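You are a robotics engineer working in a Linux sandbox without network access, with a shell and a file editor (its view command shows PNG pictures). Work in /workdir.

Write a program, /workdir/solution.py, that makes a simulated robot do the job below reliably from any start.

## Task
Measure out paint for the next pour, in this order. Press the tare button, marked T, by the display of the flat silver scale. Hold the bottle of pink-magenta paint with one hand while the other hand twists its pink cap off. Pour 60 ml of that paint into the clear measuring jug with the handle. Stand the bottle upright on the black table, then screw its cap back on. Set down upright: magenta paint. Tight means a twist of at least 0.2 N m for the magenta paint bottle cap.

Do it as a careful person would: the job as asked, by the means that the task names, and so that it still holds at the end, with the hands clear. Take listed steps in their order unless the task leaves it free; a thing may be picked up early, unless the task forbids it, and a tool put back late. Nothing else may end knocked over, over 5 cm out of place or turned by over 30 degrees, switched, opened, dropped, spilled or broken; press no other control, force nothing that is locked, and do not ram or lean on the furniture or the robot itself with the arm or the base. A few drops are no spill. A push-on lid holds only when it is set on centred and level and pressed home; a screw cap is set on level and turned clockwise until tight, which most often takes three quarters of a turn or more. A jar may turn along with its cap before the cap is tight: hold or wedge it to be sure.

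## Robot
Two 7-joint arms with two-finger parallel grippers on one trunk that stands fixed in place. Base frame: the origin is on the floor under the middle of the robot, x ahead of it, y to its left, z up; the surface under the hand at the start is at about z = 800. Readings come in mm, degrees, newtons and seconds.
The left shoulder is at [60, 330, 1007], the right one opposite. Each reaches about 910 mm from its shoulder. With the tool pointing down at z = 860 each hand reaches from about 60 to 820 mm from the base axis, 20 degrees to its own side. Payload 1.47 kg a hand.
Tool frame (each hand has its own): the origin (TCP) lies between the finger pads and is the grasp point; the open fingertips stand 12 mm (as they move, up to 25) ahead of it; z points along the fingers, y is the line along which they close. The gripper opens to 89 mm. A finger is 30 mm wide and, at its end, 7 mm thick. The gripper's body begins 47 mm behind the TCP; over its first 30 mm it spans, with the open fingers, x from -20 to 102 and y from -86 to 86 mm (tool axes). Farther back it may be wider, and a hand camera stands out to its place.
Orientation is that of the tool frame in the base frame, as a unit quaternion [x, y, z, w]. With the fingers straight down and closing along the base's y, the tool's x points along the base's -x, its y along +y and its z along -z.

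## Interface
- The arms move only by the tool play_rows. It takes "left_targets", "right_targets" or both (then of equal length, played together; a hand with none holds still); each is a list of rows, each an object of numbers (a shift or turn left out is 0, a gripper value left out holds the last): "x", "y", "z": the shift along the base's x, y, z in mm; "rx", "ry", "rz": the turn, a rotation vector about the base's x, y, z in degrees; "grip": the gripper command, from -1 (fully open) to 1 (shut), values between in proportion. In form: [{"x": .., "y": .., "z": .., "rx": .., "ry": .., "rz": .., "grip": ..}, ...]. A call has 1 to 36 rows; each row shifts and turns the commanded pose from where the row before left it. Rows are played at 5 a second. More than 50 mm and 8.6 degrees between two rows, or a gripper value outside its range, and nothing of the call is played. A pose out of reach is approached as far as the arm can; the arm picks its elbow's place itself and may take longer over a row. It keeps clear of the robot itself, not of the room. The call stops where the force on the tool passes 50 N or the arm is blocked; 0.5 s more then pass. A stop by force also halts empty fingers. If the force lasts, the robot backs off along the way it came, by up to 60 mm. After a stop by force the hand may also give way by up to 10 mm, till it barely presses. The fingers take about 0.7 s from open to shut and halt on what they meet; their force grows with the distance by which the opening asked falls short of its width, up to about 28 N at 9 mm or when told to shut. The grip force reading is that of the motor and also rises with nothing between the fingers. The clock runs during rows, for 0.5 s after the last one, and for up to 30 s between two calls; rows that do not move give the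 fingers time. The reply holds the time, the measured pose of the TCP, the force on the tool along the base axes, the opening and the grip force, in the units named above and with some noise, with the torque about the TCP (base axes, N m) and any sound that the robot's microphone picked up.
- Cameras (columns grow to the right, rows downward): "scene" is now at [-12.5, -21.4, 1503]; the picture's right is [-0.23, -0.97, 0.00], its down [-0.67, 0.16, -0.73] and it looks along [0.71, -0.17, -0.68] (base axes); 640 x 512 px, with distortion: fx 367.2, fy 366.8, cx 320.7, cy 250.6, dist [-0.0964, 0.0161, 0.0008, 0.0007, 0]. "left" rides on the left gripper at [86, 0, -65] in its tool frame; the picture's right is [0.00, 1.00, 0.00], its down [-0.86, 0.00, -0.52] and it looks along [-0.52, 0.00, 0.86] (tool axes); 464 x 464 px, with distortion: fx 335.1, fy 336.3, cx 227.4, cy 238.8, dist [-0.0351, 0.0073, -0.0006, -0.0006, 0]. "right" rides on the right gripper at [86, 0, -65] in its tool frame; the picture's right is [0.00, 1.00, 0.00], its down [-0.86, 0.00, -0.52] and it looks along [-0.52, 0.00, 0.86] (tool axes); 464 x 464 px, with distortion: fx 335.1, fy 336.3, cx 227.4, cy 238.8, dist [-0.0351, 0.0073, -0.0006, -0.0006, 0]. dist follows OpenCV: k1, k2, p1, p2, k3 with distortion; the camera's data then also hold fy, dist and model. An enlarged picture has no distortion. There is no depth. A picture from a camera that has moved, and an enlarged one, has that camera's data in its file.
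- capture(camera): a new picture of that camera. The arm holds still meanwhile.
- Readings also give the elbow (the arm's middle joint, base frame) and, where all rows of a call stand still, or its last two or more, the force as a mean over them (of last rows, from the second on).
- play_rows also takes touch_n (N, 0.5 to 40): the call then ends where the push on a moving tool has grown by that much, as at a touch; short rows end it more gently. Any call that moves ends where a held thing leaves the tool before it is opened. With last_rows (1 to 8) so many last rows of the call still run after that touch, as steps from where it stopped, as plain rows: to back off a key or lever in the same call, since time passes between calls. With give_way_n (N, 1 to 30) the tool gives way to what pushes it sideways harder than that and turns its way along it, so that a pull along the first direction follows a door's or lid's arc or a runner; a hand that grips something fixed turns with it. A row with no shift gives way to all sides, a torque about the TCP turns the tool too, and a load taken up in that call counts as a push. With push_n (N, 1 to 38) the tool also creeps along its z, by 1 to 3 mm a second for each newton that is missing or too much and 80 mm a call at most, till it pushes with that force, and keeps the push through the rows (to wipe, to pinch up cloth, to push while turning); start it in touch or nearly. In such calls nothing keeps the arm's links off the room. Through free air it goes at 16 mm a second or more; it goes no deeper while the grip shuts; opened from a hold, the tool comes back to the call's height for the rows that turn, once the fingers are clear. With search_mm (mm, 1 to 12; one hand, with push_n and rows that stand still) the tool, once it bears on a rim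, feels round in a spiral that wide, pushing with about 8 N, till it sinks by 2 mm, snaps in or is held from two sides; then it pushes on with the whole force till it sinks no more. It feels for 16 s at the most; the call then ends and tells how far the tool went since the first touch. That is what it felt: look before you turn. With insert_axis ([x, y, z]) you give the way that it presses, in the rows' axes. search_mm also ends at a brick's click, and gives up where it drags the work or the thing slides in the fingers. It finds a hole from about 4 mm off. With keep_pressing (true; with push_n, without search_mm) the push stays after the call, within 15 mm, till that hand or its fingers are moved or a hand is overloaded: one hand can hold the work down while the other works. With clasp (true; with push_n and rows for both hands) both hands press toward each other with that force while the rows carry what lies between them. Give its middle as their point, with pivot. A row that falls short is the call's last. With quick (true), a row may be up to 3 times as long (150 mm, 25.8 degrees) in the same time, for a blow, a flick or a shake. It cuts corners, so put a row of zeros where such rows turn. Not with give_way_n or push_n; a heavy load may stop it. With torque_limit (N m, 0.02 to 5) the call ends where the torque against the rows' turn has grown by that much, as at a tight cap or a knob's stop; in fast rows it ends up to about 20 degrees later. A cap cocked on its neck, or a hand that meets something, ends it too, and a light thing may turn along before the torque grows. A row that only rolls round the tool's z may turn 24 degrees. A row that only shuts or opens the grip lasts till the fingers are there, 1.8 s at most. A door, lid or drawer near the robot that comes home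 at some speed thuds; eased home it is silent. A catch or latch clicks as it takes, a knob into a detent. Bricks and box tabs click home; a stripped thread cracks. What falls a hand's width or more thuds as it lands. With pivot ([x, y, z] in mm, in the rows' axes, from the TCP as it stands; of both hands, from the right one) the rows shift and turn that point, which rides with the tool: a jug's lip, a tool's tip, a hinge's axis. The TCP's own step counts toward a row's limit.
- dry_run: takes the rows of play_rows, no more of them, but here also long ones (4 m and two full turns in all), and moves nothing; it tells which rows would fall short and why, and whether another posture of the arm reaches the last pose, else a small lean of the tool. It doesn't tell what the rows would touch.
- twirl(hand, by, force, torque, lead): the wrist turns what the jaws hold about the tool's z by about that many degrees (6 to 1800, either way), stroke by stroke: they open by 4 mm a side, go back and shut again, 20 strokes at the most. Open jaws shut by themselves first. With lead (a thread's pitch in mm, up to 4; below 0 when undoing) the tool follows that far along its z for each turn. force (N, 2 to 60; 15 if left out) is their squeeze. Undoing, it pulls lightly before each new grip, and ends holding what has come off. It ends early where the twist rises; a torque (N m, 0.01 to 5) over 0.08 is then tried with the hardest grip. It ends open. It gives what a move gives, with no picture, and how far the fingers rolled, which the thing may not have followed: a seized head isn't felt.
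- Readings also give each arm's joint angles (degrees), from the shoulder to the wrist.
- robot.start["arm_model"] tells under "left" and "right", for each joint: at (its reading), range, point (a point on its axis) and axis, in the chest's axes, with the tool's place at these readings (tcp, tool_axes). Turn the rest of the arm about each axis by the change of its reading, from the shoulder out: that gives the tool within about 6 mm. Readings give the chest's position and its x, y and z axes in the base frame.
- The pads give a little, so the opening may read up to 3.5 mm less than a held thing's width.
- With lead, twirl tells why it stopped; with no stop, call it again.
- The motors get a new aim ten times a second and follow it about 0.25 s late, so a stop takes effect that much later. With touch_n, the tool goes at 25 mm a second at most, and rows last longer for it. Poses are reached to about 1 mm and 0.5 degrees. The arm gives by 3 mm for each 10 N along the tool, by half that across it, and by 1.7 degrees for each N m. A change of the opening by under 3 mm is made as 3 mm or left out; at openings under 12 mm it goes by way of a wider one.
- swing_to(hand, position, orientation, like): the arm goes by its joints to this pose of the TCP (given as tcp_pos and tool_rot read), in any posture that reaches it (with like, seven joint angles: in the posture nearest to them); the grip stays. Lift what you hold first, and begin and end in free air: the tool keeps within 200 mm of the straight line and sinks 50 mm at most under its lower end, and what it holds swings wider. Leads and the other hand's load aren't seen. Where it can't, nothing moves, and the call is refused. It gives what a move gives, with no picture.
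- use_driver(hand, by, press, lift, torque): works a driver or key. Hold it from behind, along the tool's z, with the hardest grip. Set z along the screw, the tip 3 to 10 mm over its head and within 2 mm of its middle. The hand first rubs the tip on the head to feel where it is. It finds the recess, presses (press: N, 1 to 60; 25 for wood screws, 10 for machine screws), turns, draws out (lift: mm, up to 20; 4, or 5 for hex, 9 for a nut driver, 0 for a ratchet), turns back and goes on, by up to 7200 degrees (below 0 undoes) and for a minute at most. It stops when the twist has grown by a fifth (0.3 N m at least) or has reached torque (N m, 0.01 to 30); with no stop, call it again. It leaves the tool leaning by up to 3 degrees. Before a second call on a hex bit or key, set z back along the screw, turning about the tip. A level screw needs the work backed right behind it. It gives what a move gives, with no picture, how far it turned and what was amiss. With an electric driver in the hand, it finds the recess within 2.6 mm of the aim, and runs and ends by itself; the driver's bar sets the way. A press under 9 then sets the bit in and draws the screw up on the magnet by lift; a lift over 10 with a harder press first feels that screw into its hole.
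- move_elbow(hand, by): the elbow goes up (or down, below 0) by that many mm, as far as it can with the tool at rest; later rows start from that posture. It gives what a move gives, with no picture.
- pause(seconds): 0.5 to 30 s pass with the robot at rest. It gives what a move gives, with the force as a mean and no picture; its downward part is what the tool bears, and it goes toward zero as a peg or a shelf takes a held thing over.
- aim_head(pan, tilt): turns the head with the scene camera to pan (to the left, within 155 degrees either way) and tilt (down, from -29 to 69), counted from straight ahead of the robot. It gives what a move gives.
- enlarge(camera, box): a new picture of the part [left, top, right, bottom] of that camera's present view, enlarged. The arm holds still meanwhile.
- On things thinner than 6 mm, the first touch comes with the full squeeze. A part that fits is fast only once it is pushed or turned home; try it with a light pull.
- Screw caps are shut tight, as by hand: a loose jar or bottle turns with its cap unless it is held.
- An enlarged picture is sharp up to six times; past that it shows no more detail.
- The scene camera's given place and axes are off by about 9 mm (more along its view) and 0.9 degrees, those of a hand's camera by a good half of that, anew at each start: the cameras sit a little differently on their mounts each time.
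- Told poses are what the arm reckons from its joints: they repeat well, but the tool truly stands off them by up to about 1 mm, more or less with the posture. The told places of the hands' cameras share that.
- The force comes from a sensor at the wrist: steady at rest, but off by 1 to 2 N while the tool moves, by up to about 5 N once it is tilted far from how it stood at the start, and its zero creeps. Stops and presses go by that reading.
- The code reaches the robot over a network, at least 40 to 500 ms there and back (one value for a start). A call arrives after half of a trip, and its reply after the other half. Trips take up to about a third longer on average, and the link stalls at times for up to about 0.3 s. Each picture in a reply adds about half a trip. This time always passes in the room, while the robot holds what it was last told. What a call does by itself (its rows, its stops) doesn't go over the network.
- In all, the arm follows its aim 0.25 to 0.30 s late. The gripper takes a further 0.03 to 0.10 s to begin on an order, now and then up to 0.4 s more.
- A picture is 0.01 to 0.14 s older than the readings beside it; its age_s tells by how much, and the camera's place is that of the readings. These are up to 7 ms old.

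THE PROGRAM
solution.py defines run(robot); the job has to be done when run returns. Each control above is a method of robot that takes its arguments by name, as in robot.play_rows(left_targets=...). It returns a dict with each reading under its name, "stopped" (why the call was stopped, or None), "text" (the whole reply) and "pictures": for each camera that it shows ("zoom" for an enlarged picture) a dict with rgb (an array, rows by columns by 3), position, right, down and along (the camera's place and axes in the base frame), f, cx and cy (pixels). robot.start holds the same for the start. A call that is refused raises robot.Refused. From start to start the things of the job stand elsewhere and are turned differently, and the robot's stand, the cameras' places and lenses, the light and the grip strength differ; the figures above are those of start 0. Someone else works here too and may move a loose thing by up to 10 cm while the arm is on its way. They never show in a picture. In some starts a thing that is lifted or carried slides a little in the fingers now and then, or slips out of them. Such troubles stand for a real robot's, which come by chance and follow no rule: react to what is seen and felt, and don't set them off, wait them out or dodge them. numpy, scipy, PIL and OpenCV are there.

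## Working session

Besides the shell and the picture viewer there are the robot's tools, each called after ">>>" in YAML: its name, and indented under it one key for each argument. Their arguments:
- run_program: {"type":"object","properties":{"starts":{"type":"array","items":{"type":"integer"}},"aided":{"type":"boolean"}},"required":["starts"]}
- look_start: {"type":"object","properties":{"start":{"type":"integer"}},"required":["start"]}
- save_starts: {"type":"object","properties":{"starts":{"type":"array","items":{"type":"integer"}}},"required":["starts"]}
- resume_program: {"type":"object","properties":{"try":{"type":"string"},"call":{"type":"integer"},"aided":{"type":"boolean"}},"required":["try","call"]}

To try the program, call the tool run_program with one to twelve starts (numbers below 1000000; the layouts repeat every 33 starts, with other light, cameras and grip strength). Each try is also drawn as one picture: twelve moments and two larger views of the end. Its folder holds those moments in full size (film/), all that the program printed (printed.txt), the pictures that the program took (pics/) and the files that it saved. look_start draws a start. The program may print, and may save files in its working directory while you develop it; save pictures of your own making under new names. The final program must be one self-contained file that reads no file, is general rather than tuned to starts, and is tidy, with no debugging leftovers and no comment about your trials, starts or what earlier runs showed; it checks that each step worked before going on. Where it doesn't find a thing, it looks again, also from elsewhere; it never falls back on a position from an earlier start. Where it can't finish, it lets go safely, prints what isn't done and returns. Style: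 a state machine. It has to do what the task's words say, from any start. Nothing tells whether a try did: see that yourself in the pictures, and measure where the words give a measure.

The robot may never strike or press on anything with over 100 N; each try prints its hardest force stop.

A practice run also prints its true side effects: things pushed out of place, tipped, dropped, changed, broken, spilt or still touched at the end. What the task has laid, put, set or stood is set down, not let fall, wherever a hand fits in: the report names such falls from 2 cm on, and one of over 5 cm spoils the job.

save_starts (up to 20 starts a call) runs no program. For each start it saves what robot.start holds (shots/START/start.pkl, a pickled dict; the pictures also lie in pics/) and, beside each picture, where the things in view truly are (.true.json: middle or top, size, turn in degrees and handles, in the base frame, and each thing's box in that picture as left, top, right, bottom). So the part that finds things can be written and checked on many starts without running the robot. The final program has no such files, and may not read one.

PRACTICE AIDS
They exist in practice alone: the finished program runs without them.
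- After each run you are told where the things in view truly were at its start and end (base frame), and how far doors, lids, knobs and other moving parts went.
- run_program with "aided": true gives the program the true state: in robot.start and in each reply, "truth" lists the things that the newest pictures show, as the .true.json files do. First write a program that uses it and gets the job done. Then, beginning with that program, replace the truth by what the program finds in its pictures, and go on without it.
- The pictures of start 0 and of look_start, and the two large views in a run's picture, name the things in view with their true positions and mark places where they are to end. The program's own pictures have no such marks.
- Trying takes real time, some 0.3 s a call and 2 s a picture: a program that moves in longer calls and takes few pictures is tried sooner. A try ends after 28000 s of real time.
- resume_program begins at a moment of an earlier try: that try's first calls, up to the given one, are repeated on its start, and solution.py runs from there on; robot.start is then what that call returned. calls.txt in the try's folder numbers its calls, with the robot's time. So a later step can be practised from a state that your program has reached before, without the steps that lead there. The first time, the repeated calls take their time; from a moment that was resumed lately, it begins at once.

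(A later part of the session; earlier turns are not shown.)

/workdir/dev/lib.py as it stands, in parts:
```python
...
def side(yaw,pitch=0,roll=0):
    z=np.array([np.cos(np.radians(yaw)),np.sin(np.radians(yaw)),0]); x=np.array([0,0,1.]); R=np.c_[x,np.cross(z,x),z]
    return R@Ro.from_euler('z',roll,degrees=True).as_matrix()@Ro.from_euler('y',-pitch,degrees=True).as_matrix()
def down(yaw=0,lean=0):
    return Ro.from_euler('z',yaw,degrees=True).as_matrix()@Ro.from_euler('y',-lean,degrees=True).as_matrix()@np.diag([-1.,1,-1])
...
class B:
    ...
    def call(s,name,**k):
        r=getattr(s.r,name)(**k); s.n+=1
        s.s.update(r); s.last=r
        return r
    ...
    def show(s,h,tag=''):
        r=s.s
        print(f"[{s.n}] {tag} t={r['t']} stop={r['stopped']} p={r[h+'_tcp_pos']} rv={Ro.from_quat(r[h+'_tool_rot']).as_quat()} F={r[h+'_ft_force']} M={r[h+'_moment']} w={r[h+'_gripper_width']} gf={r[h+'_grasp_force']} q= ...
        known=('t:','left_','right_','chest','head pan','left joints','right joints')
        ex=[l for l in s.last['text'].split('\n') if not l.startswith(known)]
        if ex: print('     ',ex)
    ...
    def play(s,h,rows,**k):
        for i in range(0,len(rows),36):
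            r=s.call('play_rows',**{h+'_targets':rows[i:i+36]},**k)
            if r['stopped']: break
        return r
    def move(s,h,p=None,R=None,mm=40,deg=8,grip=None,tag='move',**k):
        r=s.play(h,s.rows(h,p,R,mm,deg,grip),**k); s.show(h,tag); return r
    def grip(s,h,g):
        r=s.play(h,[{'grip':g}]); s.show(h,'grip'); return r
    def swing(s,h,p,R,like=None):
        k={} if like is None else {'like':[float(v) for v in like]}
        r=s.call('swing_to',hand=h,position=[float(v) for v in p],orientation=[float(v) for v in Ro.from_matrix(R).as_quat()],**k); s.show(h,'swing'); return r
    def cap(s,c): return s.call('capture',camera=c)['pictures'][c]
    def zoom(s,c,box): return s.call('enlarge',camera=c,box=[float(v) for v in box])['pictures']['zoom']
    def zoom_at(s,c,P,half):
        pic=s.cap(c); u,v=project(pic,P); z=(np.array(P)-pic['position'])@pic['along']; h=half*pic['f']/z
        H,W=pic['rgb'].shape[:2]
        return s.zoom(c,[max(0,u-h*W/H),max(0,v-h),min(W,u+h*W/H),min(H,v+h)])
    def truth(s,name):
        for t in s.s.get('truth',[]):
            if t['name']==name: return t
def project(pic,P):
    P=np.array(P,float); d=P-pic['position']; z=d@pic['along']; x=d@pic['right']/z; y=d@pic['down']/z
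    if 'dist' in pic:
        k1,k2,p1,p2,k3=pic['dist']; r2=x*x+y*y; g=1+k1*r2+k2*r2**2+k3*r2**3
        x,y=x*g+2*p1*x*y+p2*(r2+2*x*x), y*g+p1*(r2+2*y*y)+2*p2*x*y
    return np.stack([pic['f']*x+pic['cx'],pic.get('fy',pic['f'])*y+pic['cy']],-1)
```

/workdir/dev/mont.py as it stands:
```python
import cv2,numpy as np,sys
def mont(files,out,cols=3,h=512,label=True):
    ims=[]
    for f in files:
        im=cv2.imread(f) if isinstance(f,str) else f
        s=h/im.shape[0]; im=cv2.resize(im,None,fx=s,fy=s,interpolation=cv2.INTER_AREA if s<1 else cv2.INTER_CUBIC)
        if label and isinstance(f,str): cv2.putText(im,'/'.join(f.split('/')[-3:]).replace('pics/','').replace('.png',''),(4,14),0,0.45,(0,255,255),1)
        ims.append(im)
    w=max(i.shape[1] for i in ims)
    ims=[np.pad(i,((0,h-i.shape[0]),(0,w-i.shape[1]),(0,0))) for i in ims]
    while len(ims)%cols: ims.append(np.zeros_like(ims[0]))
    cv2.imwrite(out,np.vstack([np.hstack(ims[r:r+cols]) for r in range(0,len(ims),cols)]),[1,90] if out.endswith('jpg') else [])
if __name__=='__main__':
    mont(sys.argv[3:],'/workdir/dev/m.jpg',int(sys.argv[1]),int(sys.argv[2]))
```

View /workdir/dev/m2.jpg

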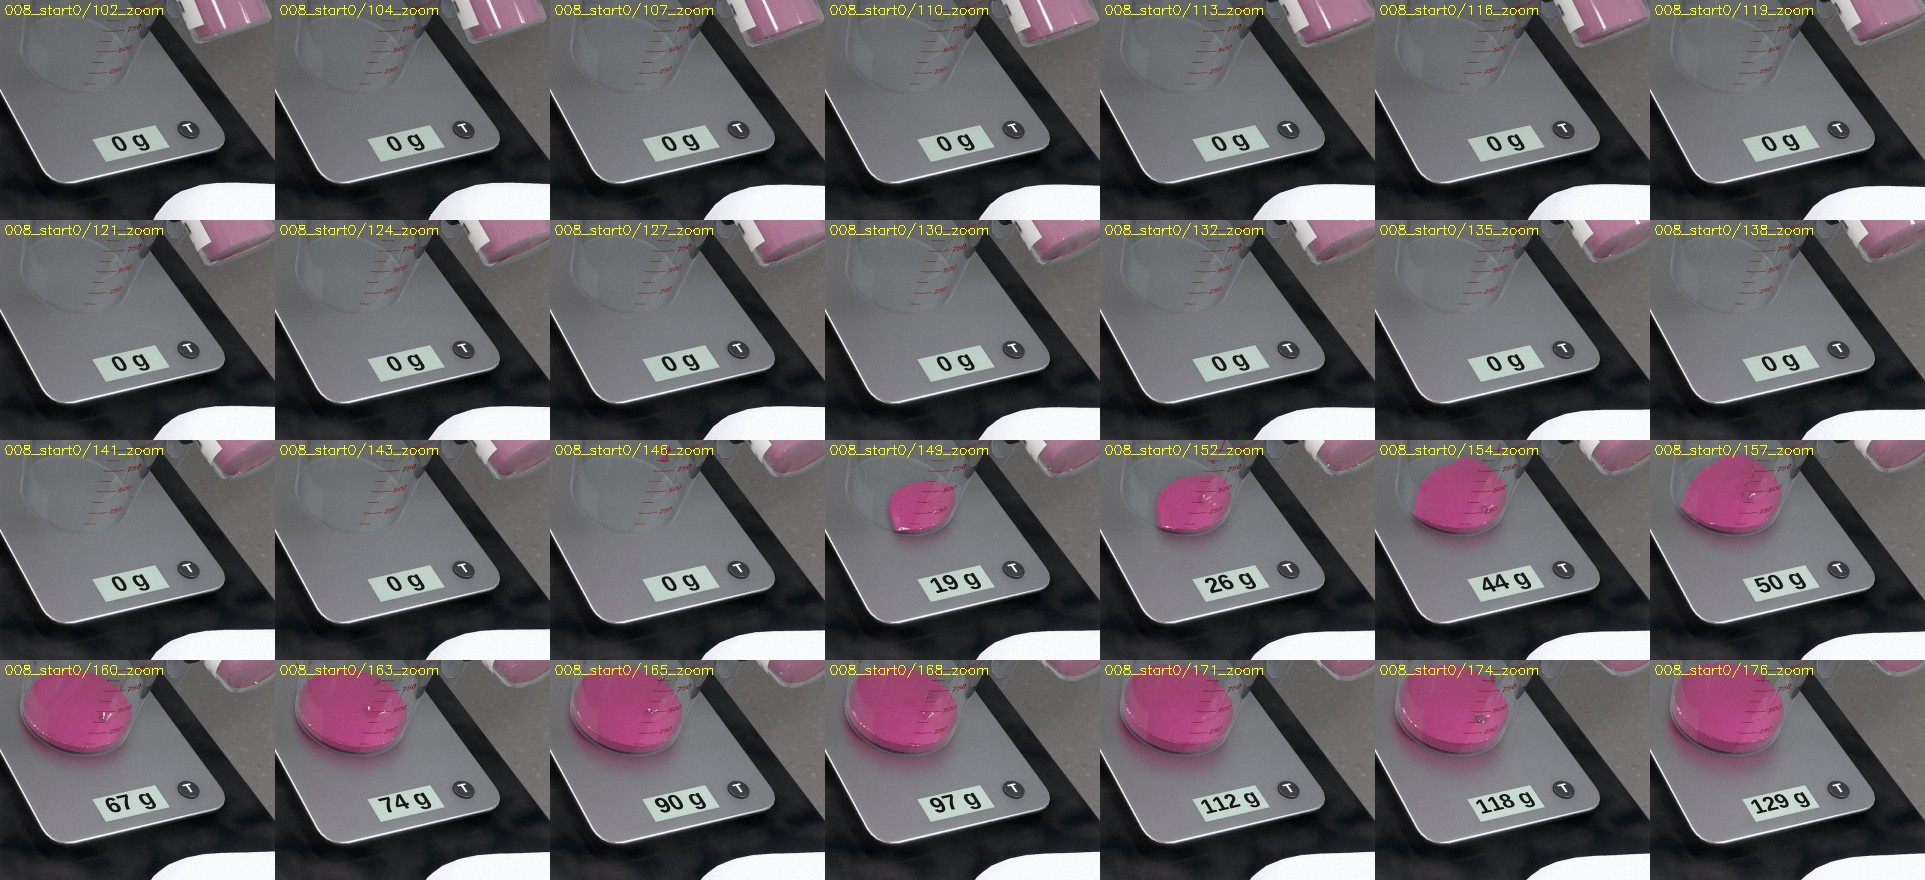

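View /workdir/dev/m.jpg

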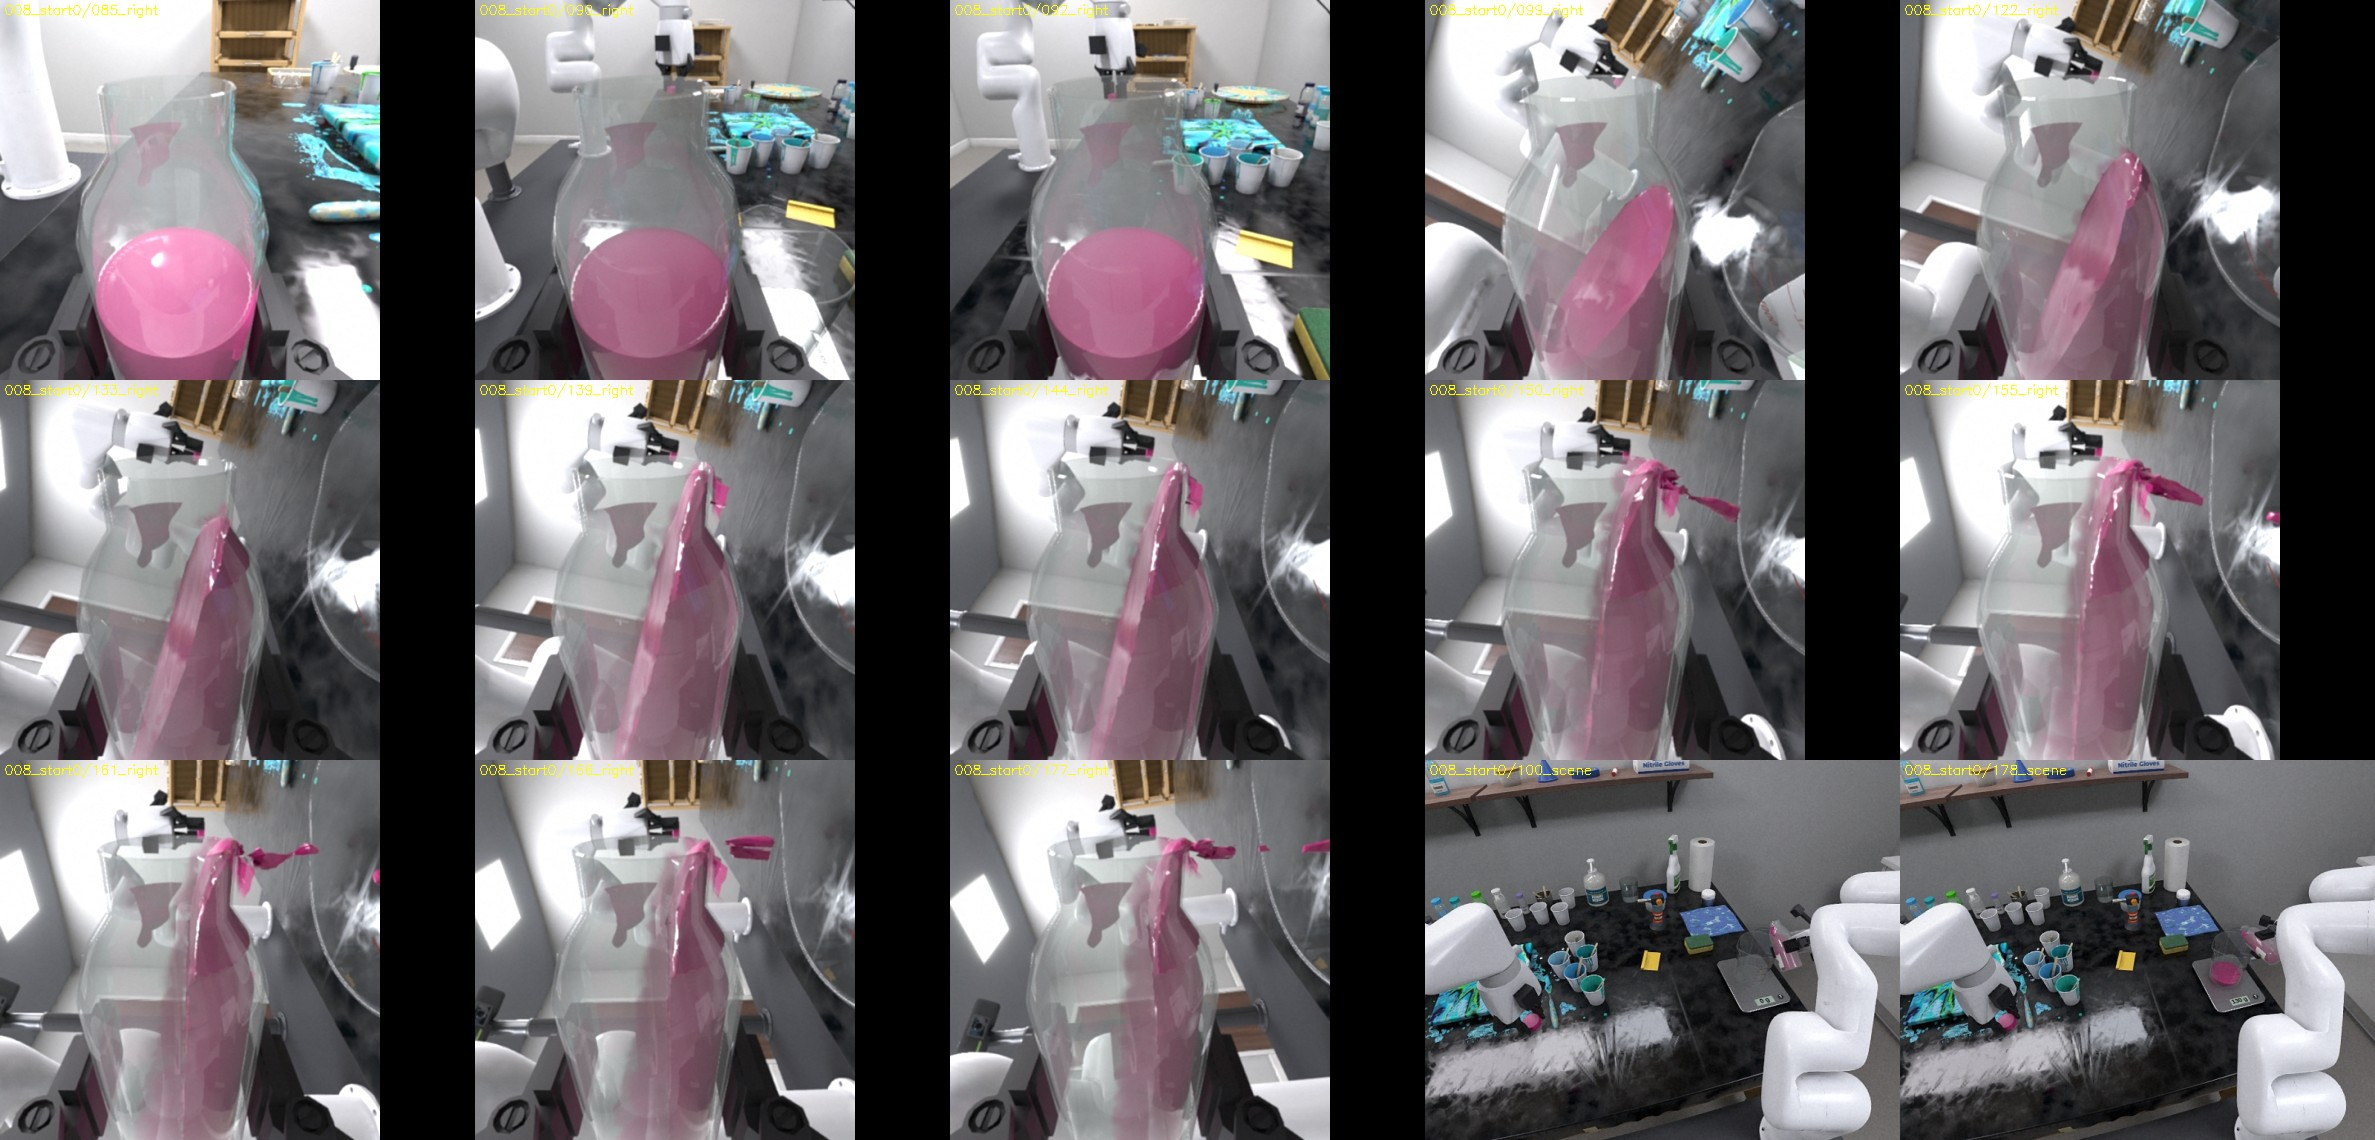

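```bash
cd /workdir; cat > dev/e5.py <<'E'
def run(robot):
    b=B(robot); b.last=robot.start
    J=np.array([498,-445,963.]); LIP=np.array([77,15,2.]); yaw=95
    def pose(th):
        R=side(yaw,0,th); h=np.interp(th,[0,30,45,60,70,80,90,120],[155,135,100,72,62,54,45,40])
        lip=J+[-10,0,h]
        return lip-R@LIP,R
    pic=b.cap('scene'); u,v=project(pic,[394,-445,819]); box=[u-50,v-50,u+50,v+30]
    b.zoom('scene',box)
    b.move('right',*pose(75),mm=15,deg=6)
    for k in range(3):
        b.zoom('scene',box); print(b.s['t']); b.call('pause',seconds=1)
    for th in (55,30,0): b.move('right',*pose(th),mm=15,deg=5)
    b.cap('right')
    b.zoom('scene',box)
    R=side(100)
    b.move('right',[368,23,1040],R,mm=30)
    b.move('right',[368,23,868],R,mm=25)
    b.play('right',[{'z':-2}]*9,touch_n=3); b.show('right','set')
    b.grip('right',-1); b.cap('right')
    b.move('right',np.array([368,23,858])-R[:,2]*60,R,mm=15)
    b.call('pause',seconds=5)
    for dz in (0,-30):
        pic=b.zoom_at('right',[368,25,840],50) if dz==0 else b.zoom_at('scene',[368,25,860],80)
        pickle.dump(pic,open(f'after{dz}.pkl','wb'))
    pickle.dump(b.cap('right'),open('after_full.pkl','wb'))
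    pickle.dump(b.zoom_at('scene',[480,-445,830],80),open('jug.pkl','wb'))
    b.move('right',np.array([368,23,1060])-R[:,2]*60,R)
    b.swing('right',[330,-445,930],down(0,20),like=[60,-80,-50,130,-60,100,-160])
    pickle.dump(b.zoom_at('right',[470,-445,835],60),open('jug2.pkl','wb'))
E
cat dev/lib.py dev/e5.py > solution.py; tail -2 runs/008_start0/calls.txt
```

```text
153 166.8 s capture
154 167.0 s capture
```

>>> resume_program:
  try: "008_start0"
  call: 154
  aided: true

```text
start 0: the program ran to its end; ended at 205 s after 32 calls; force stops 0; side effects: bottle magenta/cap is still touched; picture: runs/009_start0/film.png
truly, at the start (base frame, mm): scale tare button middle [394.0, -485.0, 819.0], slid to -0.0 (shut 0.0, open 2.0); magenta paint bottle middle [563.0, -130.0, 867.0], turned 144.0 degrees; measuring jug middle [498.0, -445.0, 890.0], turned -90.0 degrees; painting table middle [700.0, 400.0, 400.0], turned -90.0 degrees; aqua stirring stick middle [541.0, 62.0, 853.0], turned -107.0 degrees; magenta paint bottle cap middle [563.0, -130.0, 931.0], turned 144.0 degrees; aqua paint cup middle [545.0, 73.0, 840.0], turned -90.0 degrees; blue stirring stick middle [629.0, 117.0, 856.0], turned -35.0 degrees; blue paint cup middle [612.0, 124.0, 840.0], turned -90.0 degrees; painting spatula middle [581.0, 222.0, 810.0], turned -169.0 degrees; teal stirring stick middle [695.0, 73.0, 853.0], turned -77.0 degrees
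truly, at the end (base frame, mm): scale tare button middle [394.0, -485.0, 819.0], slid to -0.0 (shut 0.0, open 2.0); magenta paint bottle middle [367.0, 28.0, 867.0], turned 145.0 degrees; measuring jug middle [498.0, -445.0, 890.0], turned -90.0 degrees; painting table middle [700.0, 400.0, 400.0], turned -90.0 degrees; magenta paint bottle cap middle [367.0, 195.0, 989.0], turned 97.0 degrees; scale middle [480.0, -430.0, 809.0], turned -90.0 degrees; painting spatula middle [581.0, 222.0, 810.0], turned -169.0 degrees; aqua stirring stick middle [541.0, 62.0, 853.0], turned -107.0 degrees; aqua paint cup middle [545.0, 73.0, 840.0], turned -90.0 degrees; blue paint cup middle [612.0, 124.0, 840.0], turned -90.0 degrees; blue stirring stick middle [629.0, 117.0, 856.0], turned -35.0 degrees; pale blue stirring stick middle [689.0, 167.0, 853.0], turned -66.0 degrees; pale blue paint cup middle [684.0, 177.0, 840.0], turned -90.0 degrees; teal stirring stick middle [695.0, 73.0, 853.0], turned -77.0 degrees; teal paint cup middle [693.0, 84.0, 840.0], turned -90.0 degrees; sponge middle [696.0, -320.0, 816.0]
truly, parts that move: scale tare button slides from 0 (shut) to 2 (open) mm: -0 at the start, -0 to -0 on the way, -0 at the end
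82.1] el=[250.2, -415.0, 1219.1]
168.9
170.8
172.7
[10] move t=176.5 stop=None p=[416.6, -454.0, 1013.3] rv=[-0.67 -0.24 -0.18  0.68] F=[1.6, 0.5, -1.6] M=[0.11, 0.02, 0.25] w=51.5 gf=27.0 q=[-17.4, 35.9, -38.7, 98.4, 57.2, 141.1, -100.1] el=[246.0, -422.9, 1220.1]
[11] move t=178.4 stop=None p=[437.4, -451.6, 1038.4] rv=[-0.6  -0.38 -0.32  0.63] F=[1.2, 0.5, -1.7] M=[0.14, 0.04, 0.19] w=51.5 gf=26.5 q=[-19.1, 34.4, -35.5, 94.9, 60.9, 141.4, -118.4] el=[240.1, -423.9, 1225.1]
[12] move t=180.3 stop=None p=[473.7, -447.9, 1041.0] rv=[-0.48 -0.52 -0.48  0.52] F=[1.7, 0.4, -1.6] M=[0.13, 0.04, 0.25] w=51.5 gf=26.6 q=[-22.9, 36.7, -28.5, 89.5, 65.7, 139.2, -142.0] el=[245.9, -435.9, 1214.1]
[15] move t=184.9 stop=None p=[368.2, 23.2, 1039.4] rv=[ 0.45  0.54  0.45 -0.54] F=[1.5, 0.7, -1.9] M=[0.14, 0.07, 0.24] w=51.5 gf=26.0 q=[20.1, -3.5, -1.5, 142.0, 96.0, 84.3, -138.9] el=[93.1, -320.2, 1302.9]
[16] move t=187.0 stop=None p=[367.1, 25.2, 872.9] rv=[-0.45 -0.54 -0.45  0.54] F=[-1.2, 0.1, 11.5] M=[-0.09, 0.21, 0.2] w=51.5 gf=26.4 q=[22.2, 25.0, -4.0, 138.0, 98.6, 89.0, -163.0] el=[220.1, -269.0, 1250.0]
[17] set t=188.1 stop=stopped in row 3 (right hand): the force on the tool changed by as much as was asked; the commanded pose now lies on the row's line, as far along as the tool got p=[367.2, 24.4, 872.6] rv=[-0.46 -0.54 -0.46  0.54] F=[1.1, 0.8, 0.1] M=[0.15, 0.08, 0.23] w=51.5 gf=26.5 q=[22.0, 25.0, -4.0, 138.2, 98.7, 89.0, -163.1] el=[219.9, -269.0, 1250.9]
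      ["stopped in row 3 (right hand): the force on the tool changed by as much as was asked; the commanded pose now lies on the row's line, as far along as the tool got"]
[18] grip t=189.2 stop=None p=[367.3, 23.1, 872.6] rv=[-0.46 -0.54 -0.46  0.54] F=[1.6, 0.3, -0.8] M=[0.11, 0.05, 0.25] w=88.8 gf=0.0 q=[21.9, 24.9, -4.0, 138.2, 98.5, 89.1, -163.1] el=[220.0, -270.0, 1251.2]
[20] move t=191.2 stop=None p=[378.9, -36.1, 858.7] rv=[-0.46 -0.54 -0.46  0.54] F=[1.5, 0.5, -1.0] M=[0.15, 0.05, 0.25] w=88.8 gf=0.1 q=[16.2, 27.7, -8.4, 137.6, 89.9, 94.0, -165.1] el=[237.1, -286.1, 1242.2]
[29] move t=200.5 stop=None p=[377.8, -36.3, 1059.1] rv=[ 0.45  0.54  0.45 -0.54] F=[1.4, 0.3, -0.9] M=[0.14, 0.06, 0.23] w=88.8 gf=0.1 q=[16.1, -7.4, -8.1, 142.8, 87.9, 90.4, -135.5] el=[76.1, -333.1, 1304.0]
[30] swing t=204.4 stop=None p=[329.7, -445.2, 929.6] rv=[ 0.    0.98 -0.    0.17] F=[0.2, -0.1, 0.2] M=[0.04, 0.04, -0.02] w=88.8 gf=0.0 q=[40.2, -95.4, -55.4, 162.4, -66.6, 86.9, -155.7] el=[-137.1, -552.8, 1009.2]
```

```bash
cd /workdir; python3 dev/mont.py 4 464 $(ls runs/009_start0/pics/*.png | tail -17 | grep -v scene)
```

```text
(no output)
```

View /workdir/dev/m.jpg

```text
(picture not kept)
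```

```bash
cd /workdir; fc-list 2>/dev/null | head; find / -iname "*.ttf" 2>/dev/null | head -5; cat > dev/util.py <<'E'
import sys; sys.path.insert(0,'/workdir/dev')
from lib import *; from mont import mont
import glob,json
def load(f):
    d=json.load(open(f[:-4]+'.json')); d={k:(np.array(v) if isinstance(v,list) else v) for k,v in d.items()}
    d['rgb']=cv2.cvtColor(cv2.imread(f),cv2.COLOR_BGR2RGB); return d
def ortho(pic,c,w,h,res):
    u=(np.arange(int(w*res))-w*res/2+.5)/res; v=(np.arange(int(h*res))-h*res/2+.5)/res
    U,V=np.meshgrid(u,v); P=np.stack([c[0]-V,c[1]-U,np.full_like(U,c[2])],-1)
    m=project(pic,P).astype(np.float32)
    return cv2.remap(pic['rgb'],m[...,0],m[...,1],cv2.INTER_LINEAR)
def bgr(a): return np.ascontiguousarray(a[...,::-1])
E
cat > dev/t1.py <<'E'
from util import *
fs=sorted(glob.glob('/workdir/runs/008_start0/pics/*zoom.png'))[-12:]+['/workdir/runs/003_start0/pics/001_zoom.png','/workdir/runs/003_start0/pics/004_zoom.png','/workdir/runs/009_start0/pics/185_zoom.png','/workdir/runs/009_start0/pics/215_right.png']
ims=[]
for f in fs:
    o=bgr(ortho(load(f),[400,-440,818],160,80,3)); 
    for k in range(0,480,30): o[:4,k]=(0,0,255)
    for k in range(0,240,30): o[k,:4]=(0,0,255)
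    ims.append(o)
mont(ims,'/workdir/dev/m.jpg',4,240)
E
cd dev; python3 t1.py
```

```text
(no output)
```

View /workdir/dev/m.jpg

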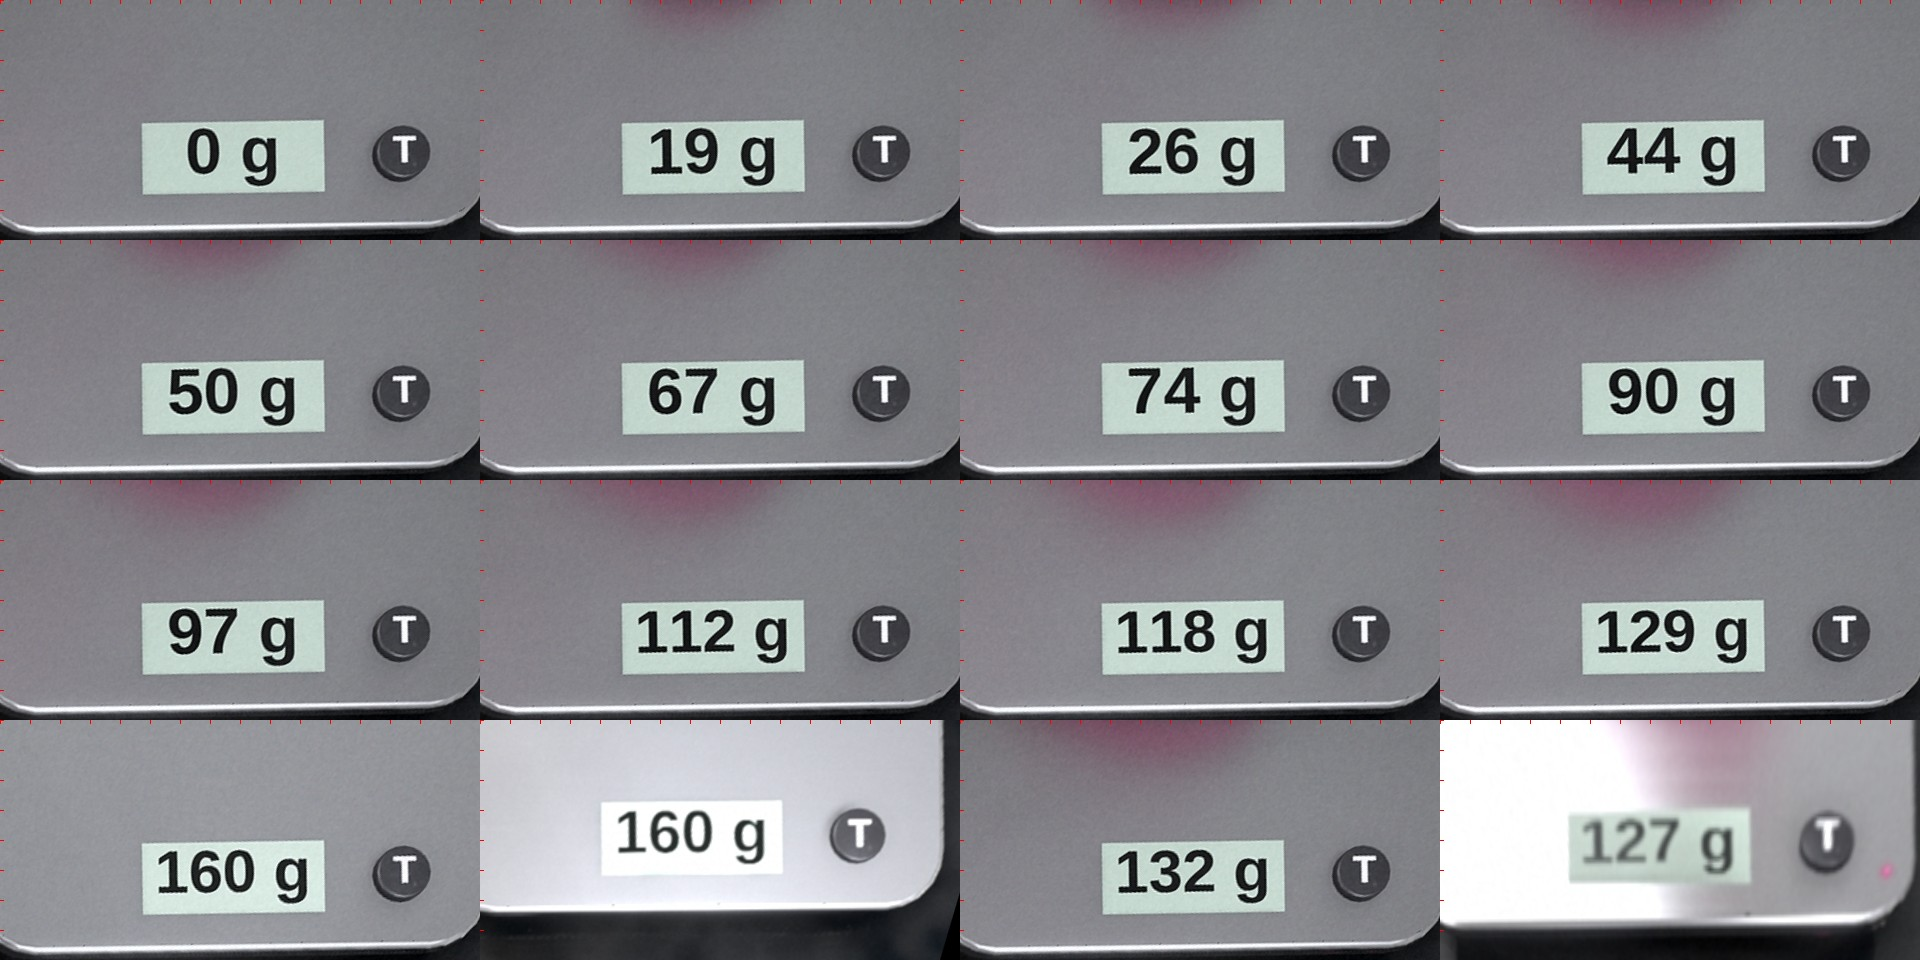

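```bash
cd /workdir/dev; cat > t2.py <<'E'
from util import *
fs=sorted(glob.glob('/workdir/runs/008_start0/pics/*zoom.png'))[-12:]+['/workdir/runs/003_start0/pics/001_zoom.png','/workdir/runs/009_start0/pics/185_zoom.png','/workdir/runs/009_start0/pics/183_zoom.png']
txt='0 19 26 44 50 67 74 90 97 112 118 129 160 132 130'.split()
acc={}
for f,t in zip(fs,txt):
    o=ortho(load(f),[387.5,-438,818],56,21,6).mean(2).astype(np.float32)
    o=cv2.warpAffine(o,cv2.getRotationMatrix2D((168,63),-1,1),o.shape[::-1],borderMode=cv2.BORDER_REPLICATE)
    ink=(o<110).astype(np.uint8)
    n,l,st,_=cv2.connectedComponentsWithStats(ink)
    bs=sorted([s for s in st[1:] if s[4]>400],key=lambda s:s[0])
    print(t,[(np.round(b[:4]/6,1)).tolist() for b in bs])
    if len(bs)!=len(t)+1: continue
    for b,c in zip(bs,t+'g'):
        acc.setdefault(c,[]).append(cv2.resize(ink[b[1]:b[1]+b[3],b[0]:b[0]+b[2]].astype(np.float32),(9,14),interpolation=cv2.INTER_AREA))
for r in range(14):
    print(' '.join(''.join('#' if v>0.66 else '+' if v>0.33 else '.' for v in np.mean(acc[c],0)[r]) for c in '0123456789g'))
E
python3 t2.py
cat > e6.py <<'E'
def run(robot):
    b=B(robot)
    T=np.array(b.truth('scale tare button')['handles'][0]); J=np.array(b.truth('measuring jug')['centre'])
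    b.move('left',(330,300,1200),down(0))
    b.move('right',(330,-440,1120),down(0))
    b.call('aim_head',pan=-25,tilt=50)
    b.cap('scene'); Bo=np.array(b.truth('magenta paint bottle')['centre'])
    print('TRUTH',T.tolist(),J.tolist(),Bo.tolist())
    pic=b.last['pictures']['scene']
    def z(P,h):
        u,v=project(pic,P); b.zoom('scene',[u-h*1.25,v-h,u+h*1.25,v+h])
    z(T+[0,40,0],43); z(J,70)
    b.cap('right')
    R=down(15,8)
    b.move('right',T-R[:,2]*110,R,grip=1); b.cap('right')
    b.move('right',T-R[:,2]*260,R,grip=-1)
    b.move('right',[Bo[0],Bo[1],1100],down(10)); b.cap('right'); print('TRUTH2',b.truth('magenta paint bottle')['centre'])
    b.move('right',[Bo[0],Bo[1],1010],down(10)); b.cap('right'); print('TRUTH2',b.truth('magenta paint bottle')['centre'])
    b.move('right',[Bo[0],Bo[1],1010],down(-80)); b.cap('right'); print('TRUTH2',b.truth('magenta paint bottle')['centre'])
E
cat lib.py e6.py > ../solution.py
```

```text
0 [[12.7, 0.7, 10.3, 15.2], [31.0, 4.0, 11.0, 16.2]]
19 [[7.2, 0.8, 10.2, 14.8], [18.7, 0.7, 10.5, 15.2], [37.0, 4.0, 11.2, 16.2]]
26 [[6.5, 0.7, 10.5, 15.0], [18.7, 0.7, 10.5, 15.2], [37.0, 4.0, 11.0, 16.2]]
44 [[5.8, 0.5, 11.8, 15.0], [18.2, 0.5, 11.8, 15.0], [37.2, 3.8, 11.2, 16.3]]
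50 [[6.5, 0.8, 10.8, 15.0], [18.7, 0.7, 10.5, 15.2], [37.0, 4.0, 11.0, 16.2]]
67 [[6.5, 0.7, 10.5, 15.2], [18.7, 0.8, 10.5, 14.8], [37.0, 4.0, 11.0, 16.2]]
74 [[6.5, 0.5, 10.3, 15.0], [18.2, 0.5, 11.8, 15.0], [37.2, 3.8, 11.2, 16.3]]
90 [[6.5, 0.7, 10.7, 15.2], [18.7, 0.7, 10.5, 15.2], [37.0, 4.0, 11.0, 16.2]]
97 [[6.5, 0.7, 10.7, 15.2], [18.7, 0.8, 10.5, 14.8], [37.0, 4.2, 11.2, 16.0]]
112 [[2.8, 1.5, 9.5, 13.7], [14.2, 1.3, 9.5, 13.8], [24.8, 1.3, 9.8, 13.8], [42.0, 4.5, 10.2, 14.8]]
118 [[2.8, 1.5, 9.5, 13.8], [14.2, 1.5, 9.5, 13.8], [24.8, 1.5, 10.0, 14.0], [42.0, 4.5, 10.2, 15.0]]
129 [[2.8, 1.5, 9.5, 13.7], [13.7, 1.3, 9.7, 13.8], [24.8, 1.3, 9.8, 14.2], [42.0, 4.5, 10.2, 14.8]]
160 [[3.0, 1.5, 9.3, 13.7], [13.8, 1.3, 9.7, 14.2], [25.0, 1.5, 9.7, 13.8], [42.2, 4.7, 10.0, 14.7]]
132 [[2.8, 1.5, 9.5, 13.7], [13.5, 1.3, 10.0, 14.0], [24.8, 1.3, 9.8, 13.8], [42.0, 4.5, 10.2, 14.8]]
130 [[2.8, 1.5, 9.5, 13.7], [13.5, 1.3, 10.0, 14.0], [25.0, 1.3, 9.7, 14.0], [42.0, 4.5, 10.2, 14.8]]
..+###+.. ..+###... ..+####.. ..+####.. ....+##+. .#######. ..+###+.. ######### ..#####.. ..+###+.. ..###+.##
.#######. .+####... .#######. .#######. ....###+. .#######. .+######. ######### .#######. .#######. .########
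.##+.+##. ######... +##+.+##+ +##+.+##+ ...+###+. +##...... .###.+##+ ......### +##...##+ +##+.+##. +##...###
+##...##+ #+.###... ###...### +#+...##+ ...####+. +##...... +##...... ......##. ###...##+ ###...##+ ###...+##
###...### ...###... ......### ......##+ ..+#+##+. +##...... ###...... .....##+. +##...##+ ##+...### ##+...+##
##+...+## ...###... .....+##+ .....+##. ..##.##+. +######+. ##++###.. ....+##.. .##++###. ###...### ##+...+##
##+...+## ...###... .....###. ...####.. .+#..##+. +#######. ########. ....##+.. ..#####.. ###...### ###...+##
##+...+## ...###... ...+###.. ...####+. .##..##+. +#+...### ###+..### ...+##... .###+###. .######## ###...###
##+...+## ...###... ..+###... ......##+ ##...##+. ......### ###...+## ...###... ###...### ..###++## .########
###...### ...###... ..###.... ......+## ######### ......+## ###...+## ...##+... ##+...### ......### .+###++##
+##...##+ ...###... .###..... ##+...+## ######### ##+...### +##...+## ..+##.... ##+...### .++...##+ ......+##
.##+.+##. ...###... ###+..... ###+.+### .....##+. ###..+##+ .##+.+##+ ..###.... ###...### +##+.###. +##...###
.######+. ######### ######### .#######. .....##+. .#######. .+######. ..###.... .#######. .######+. .#######.
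..+###+.. ######### ######### ..#####.. .....##+. ..####+.. ..+###+.. ..##+.... ..####+.. ..####+.. ..#####..
```

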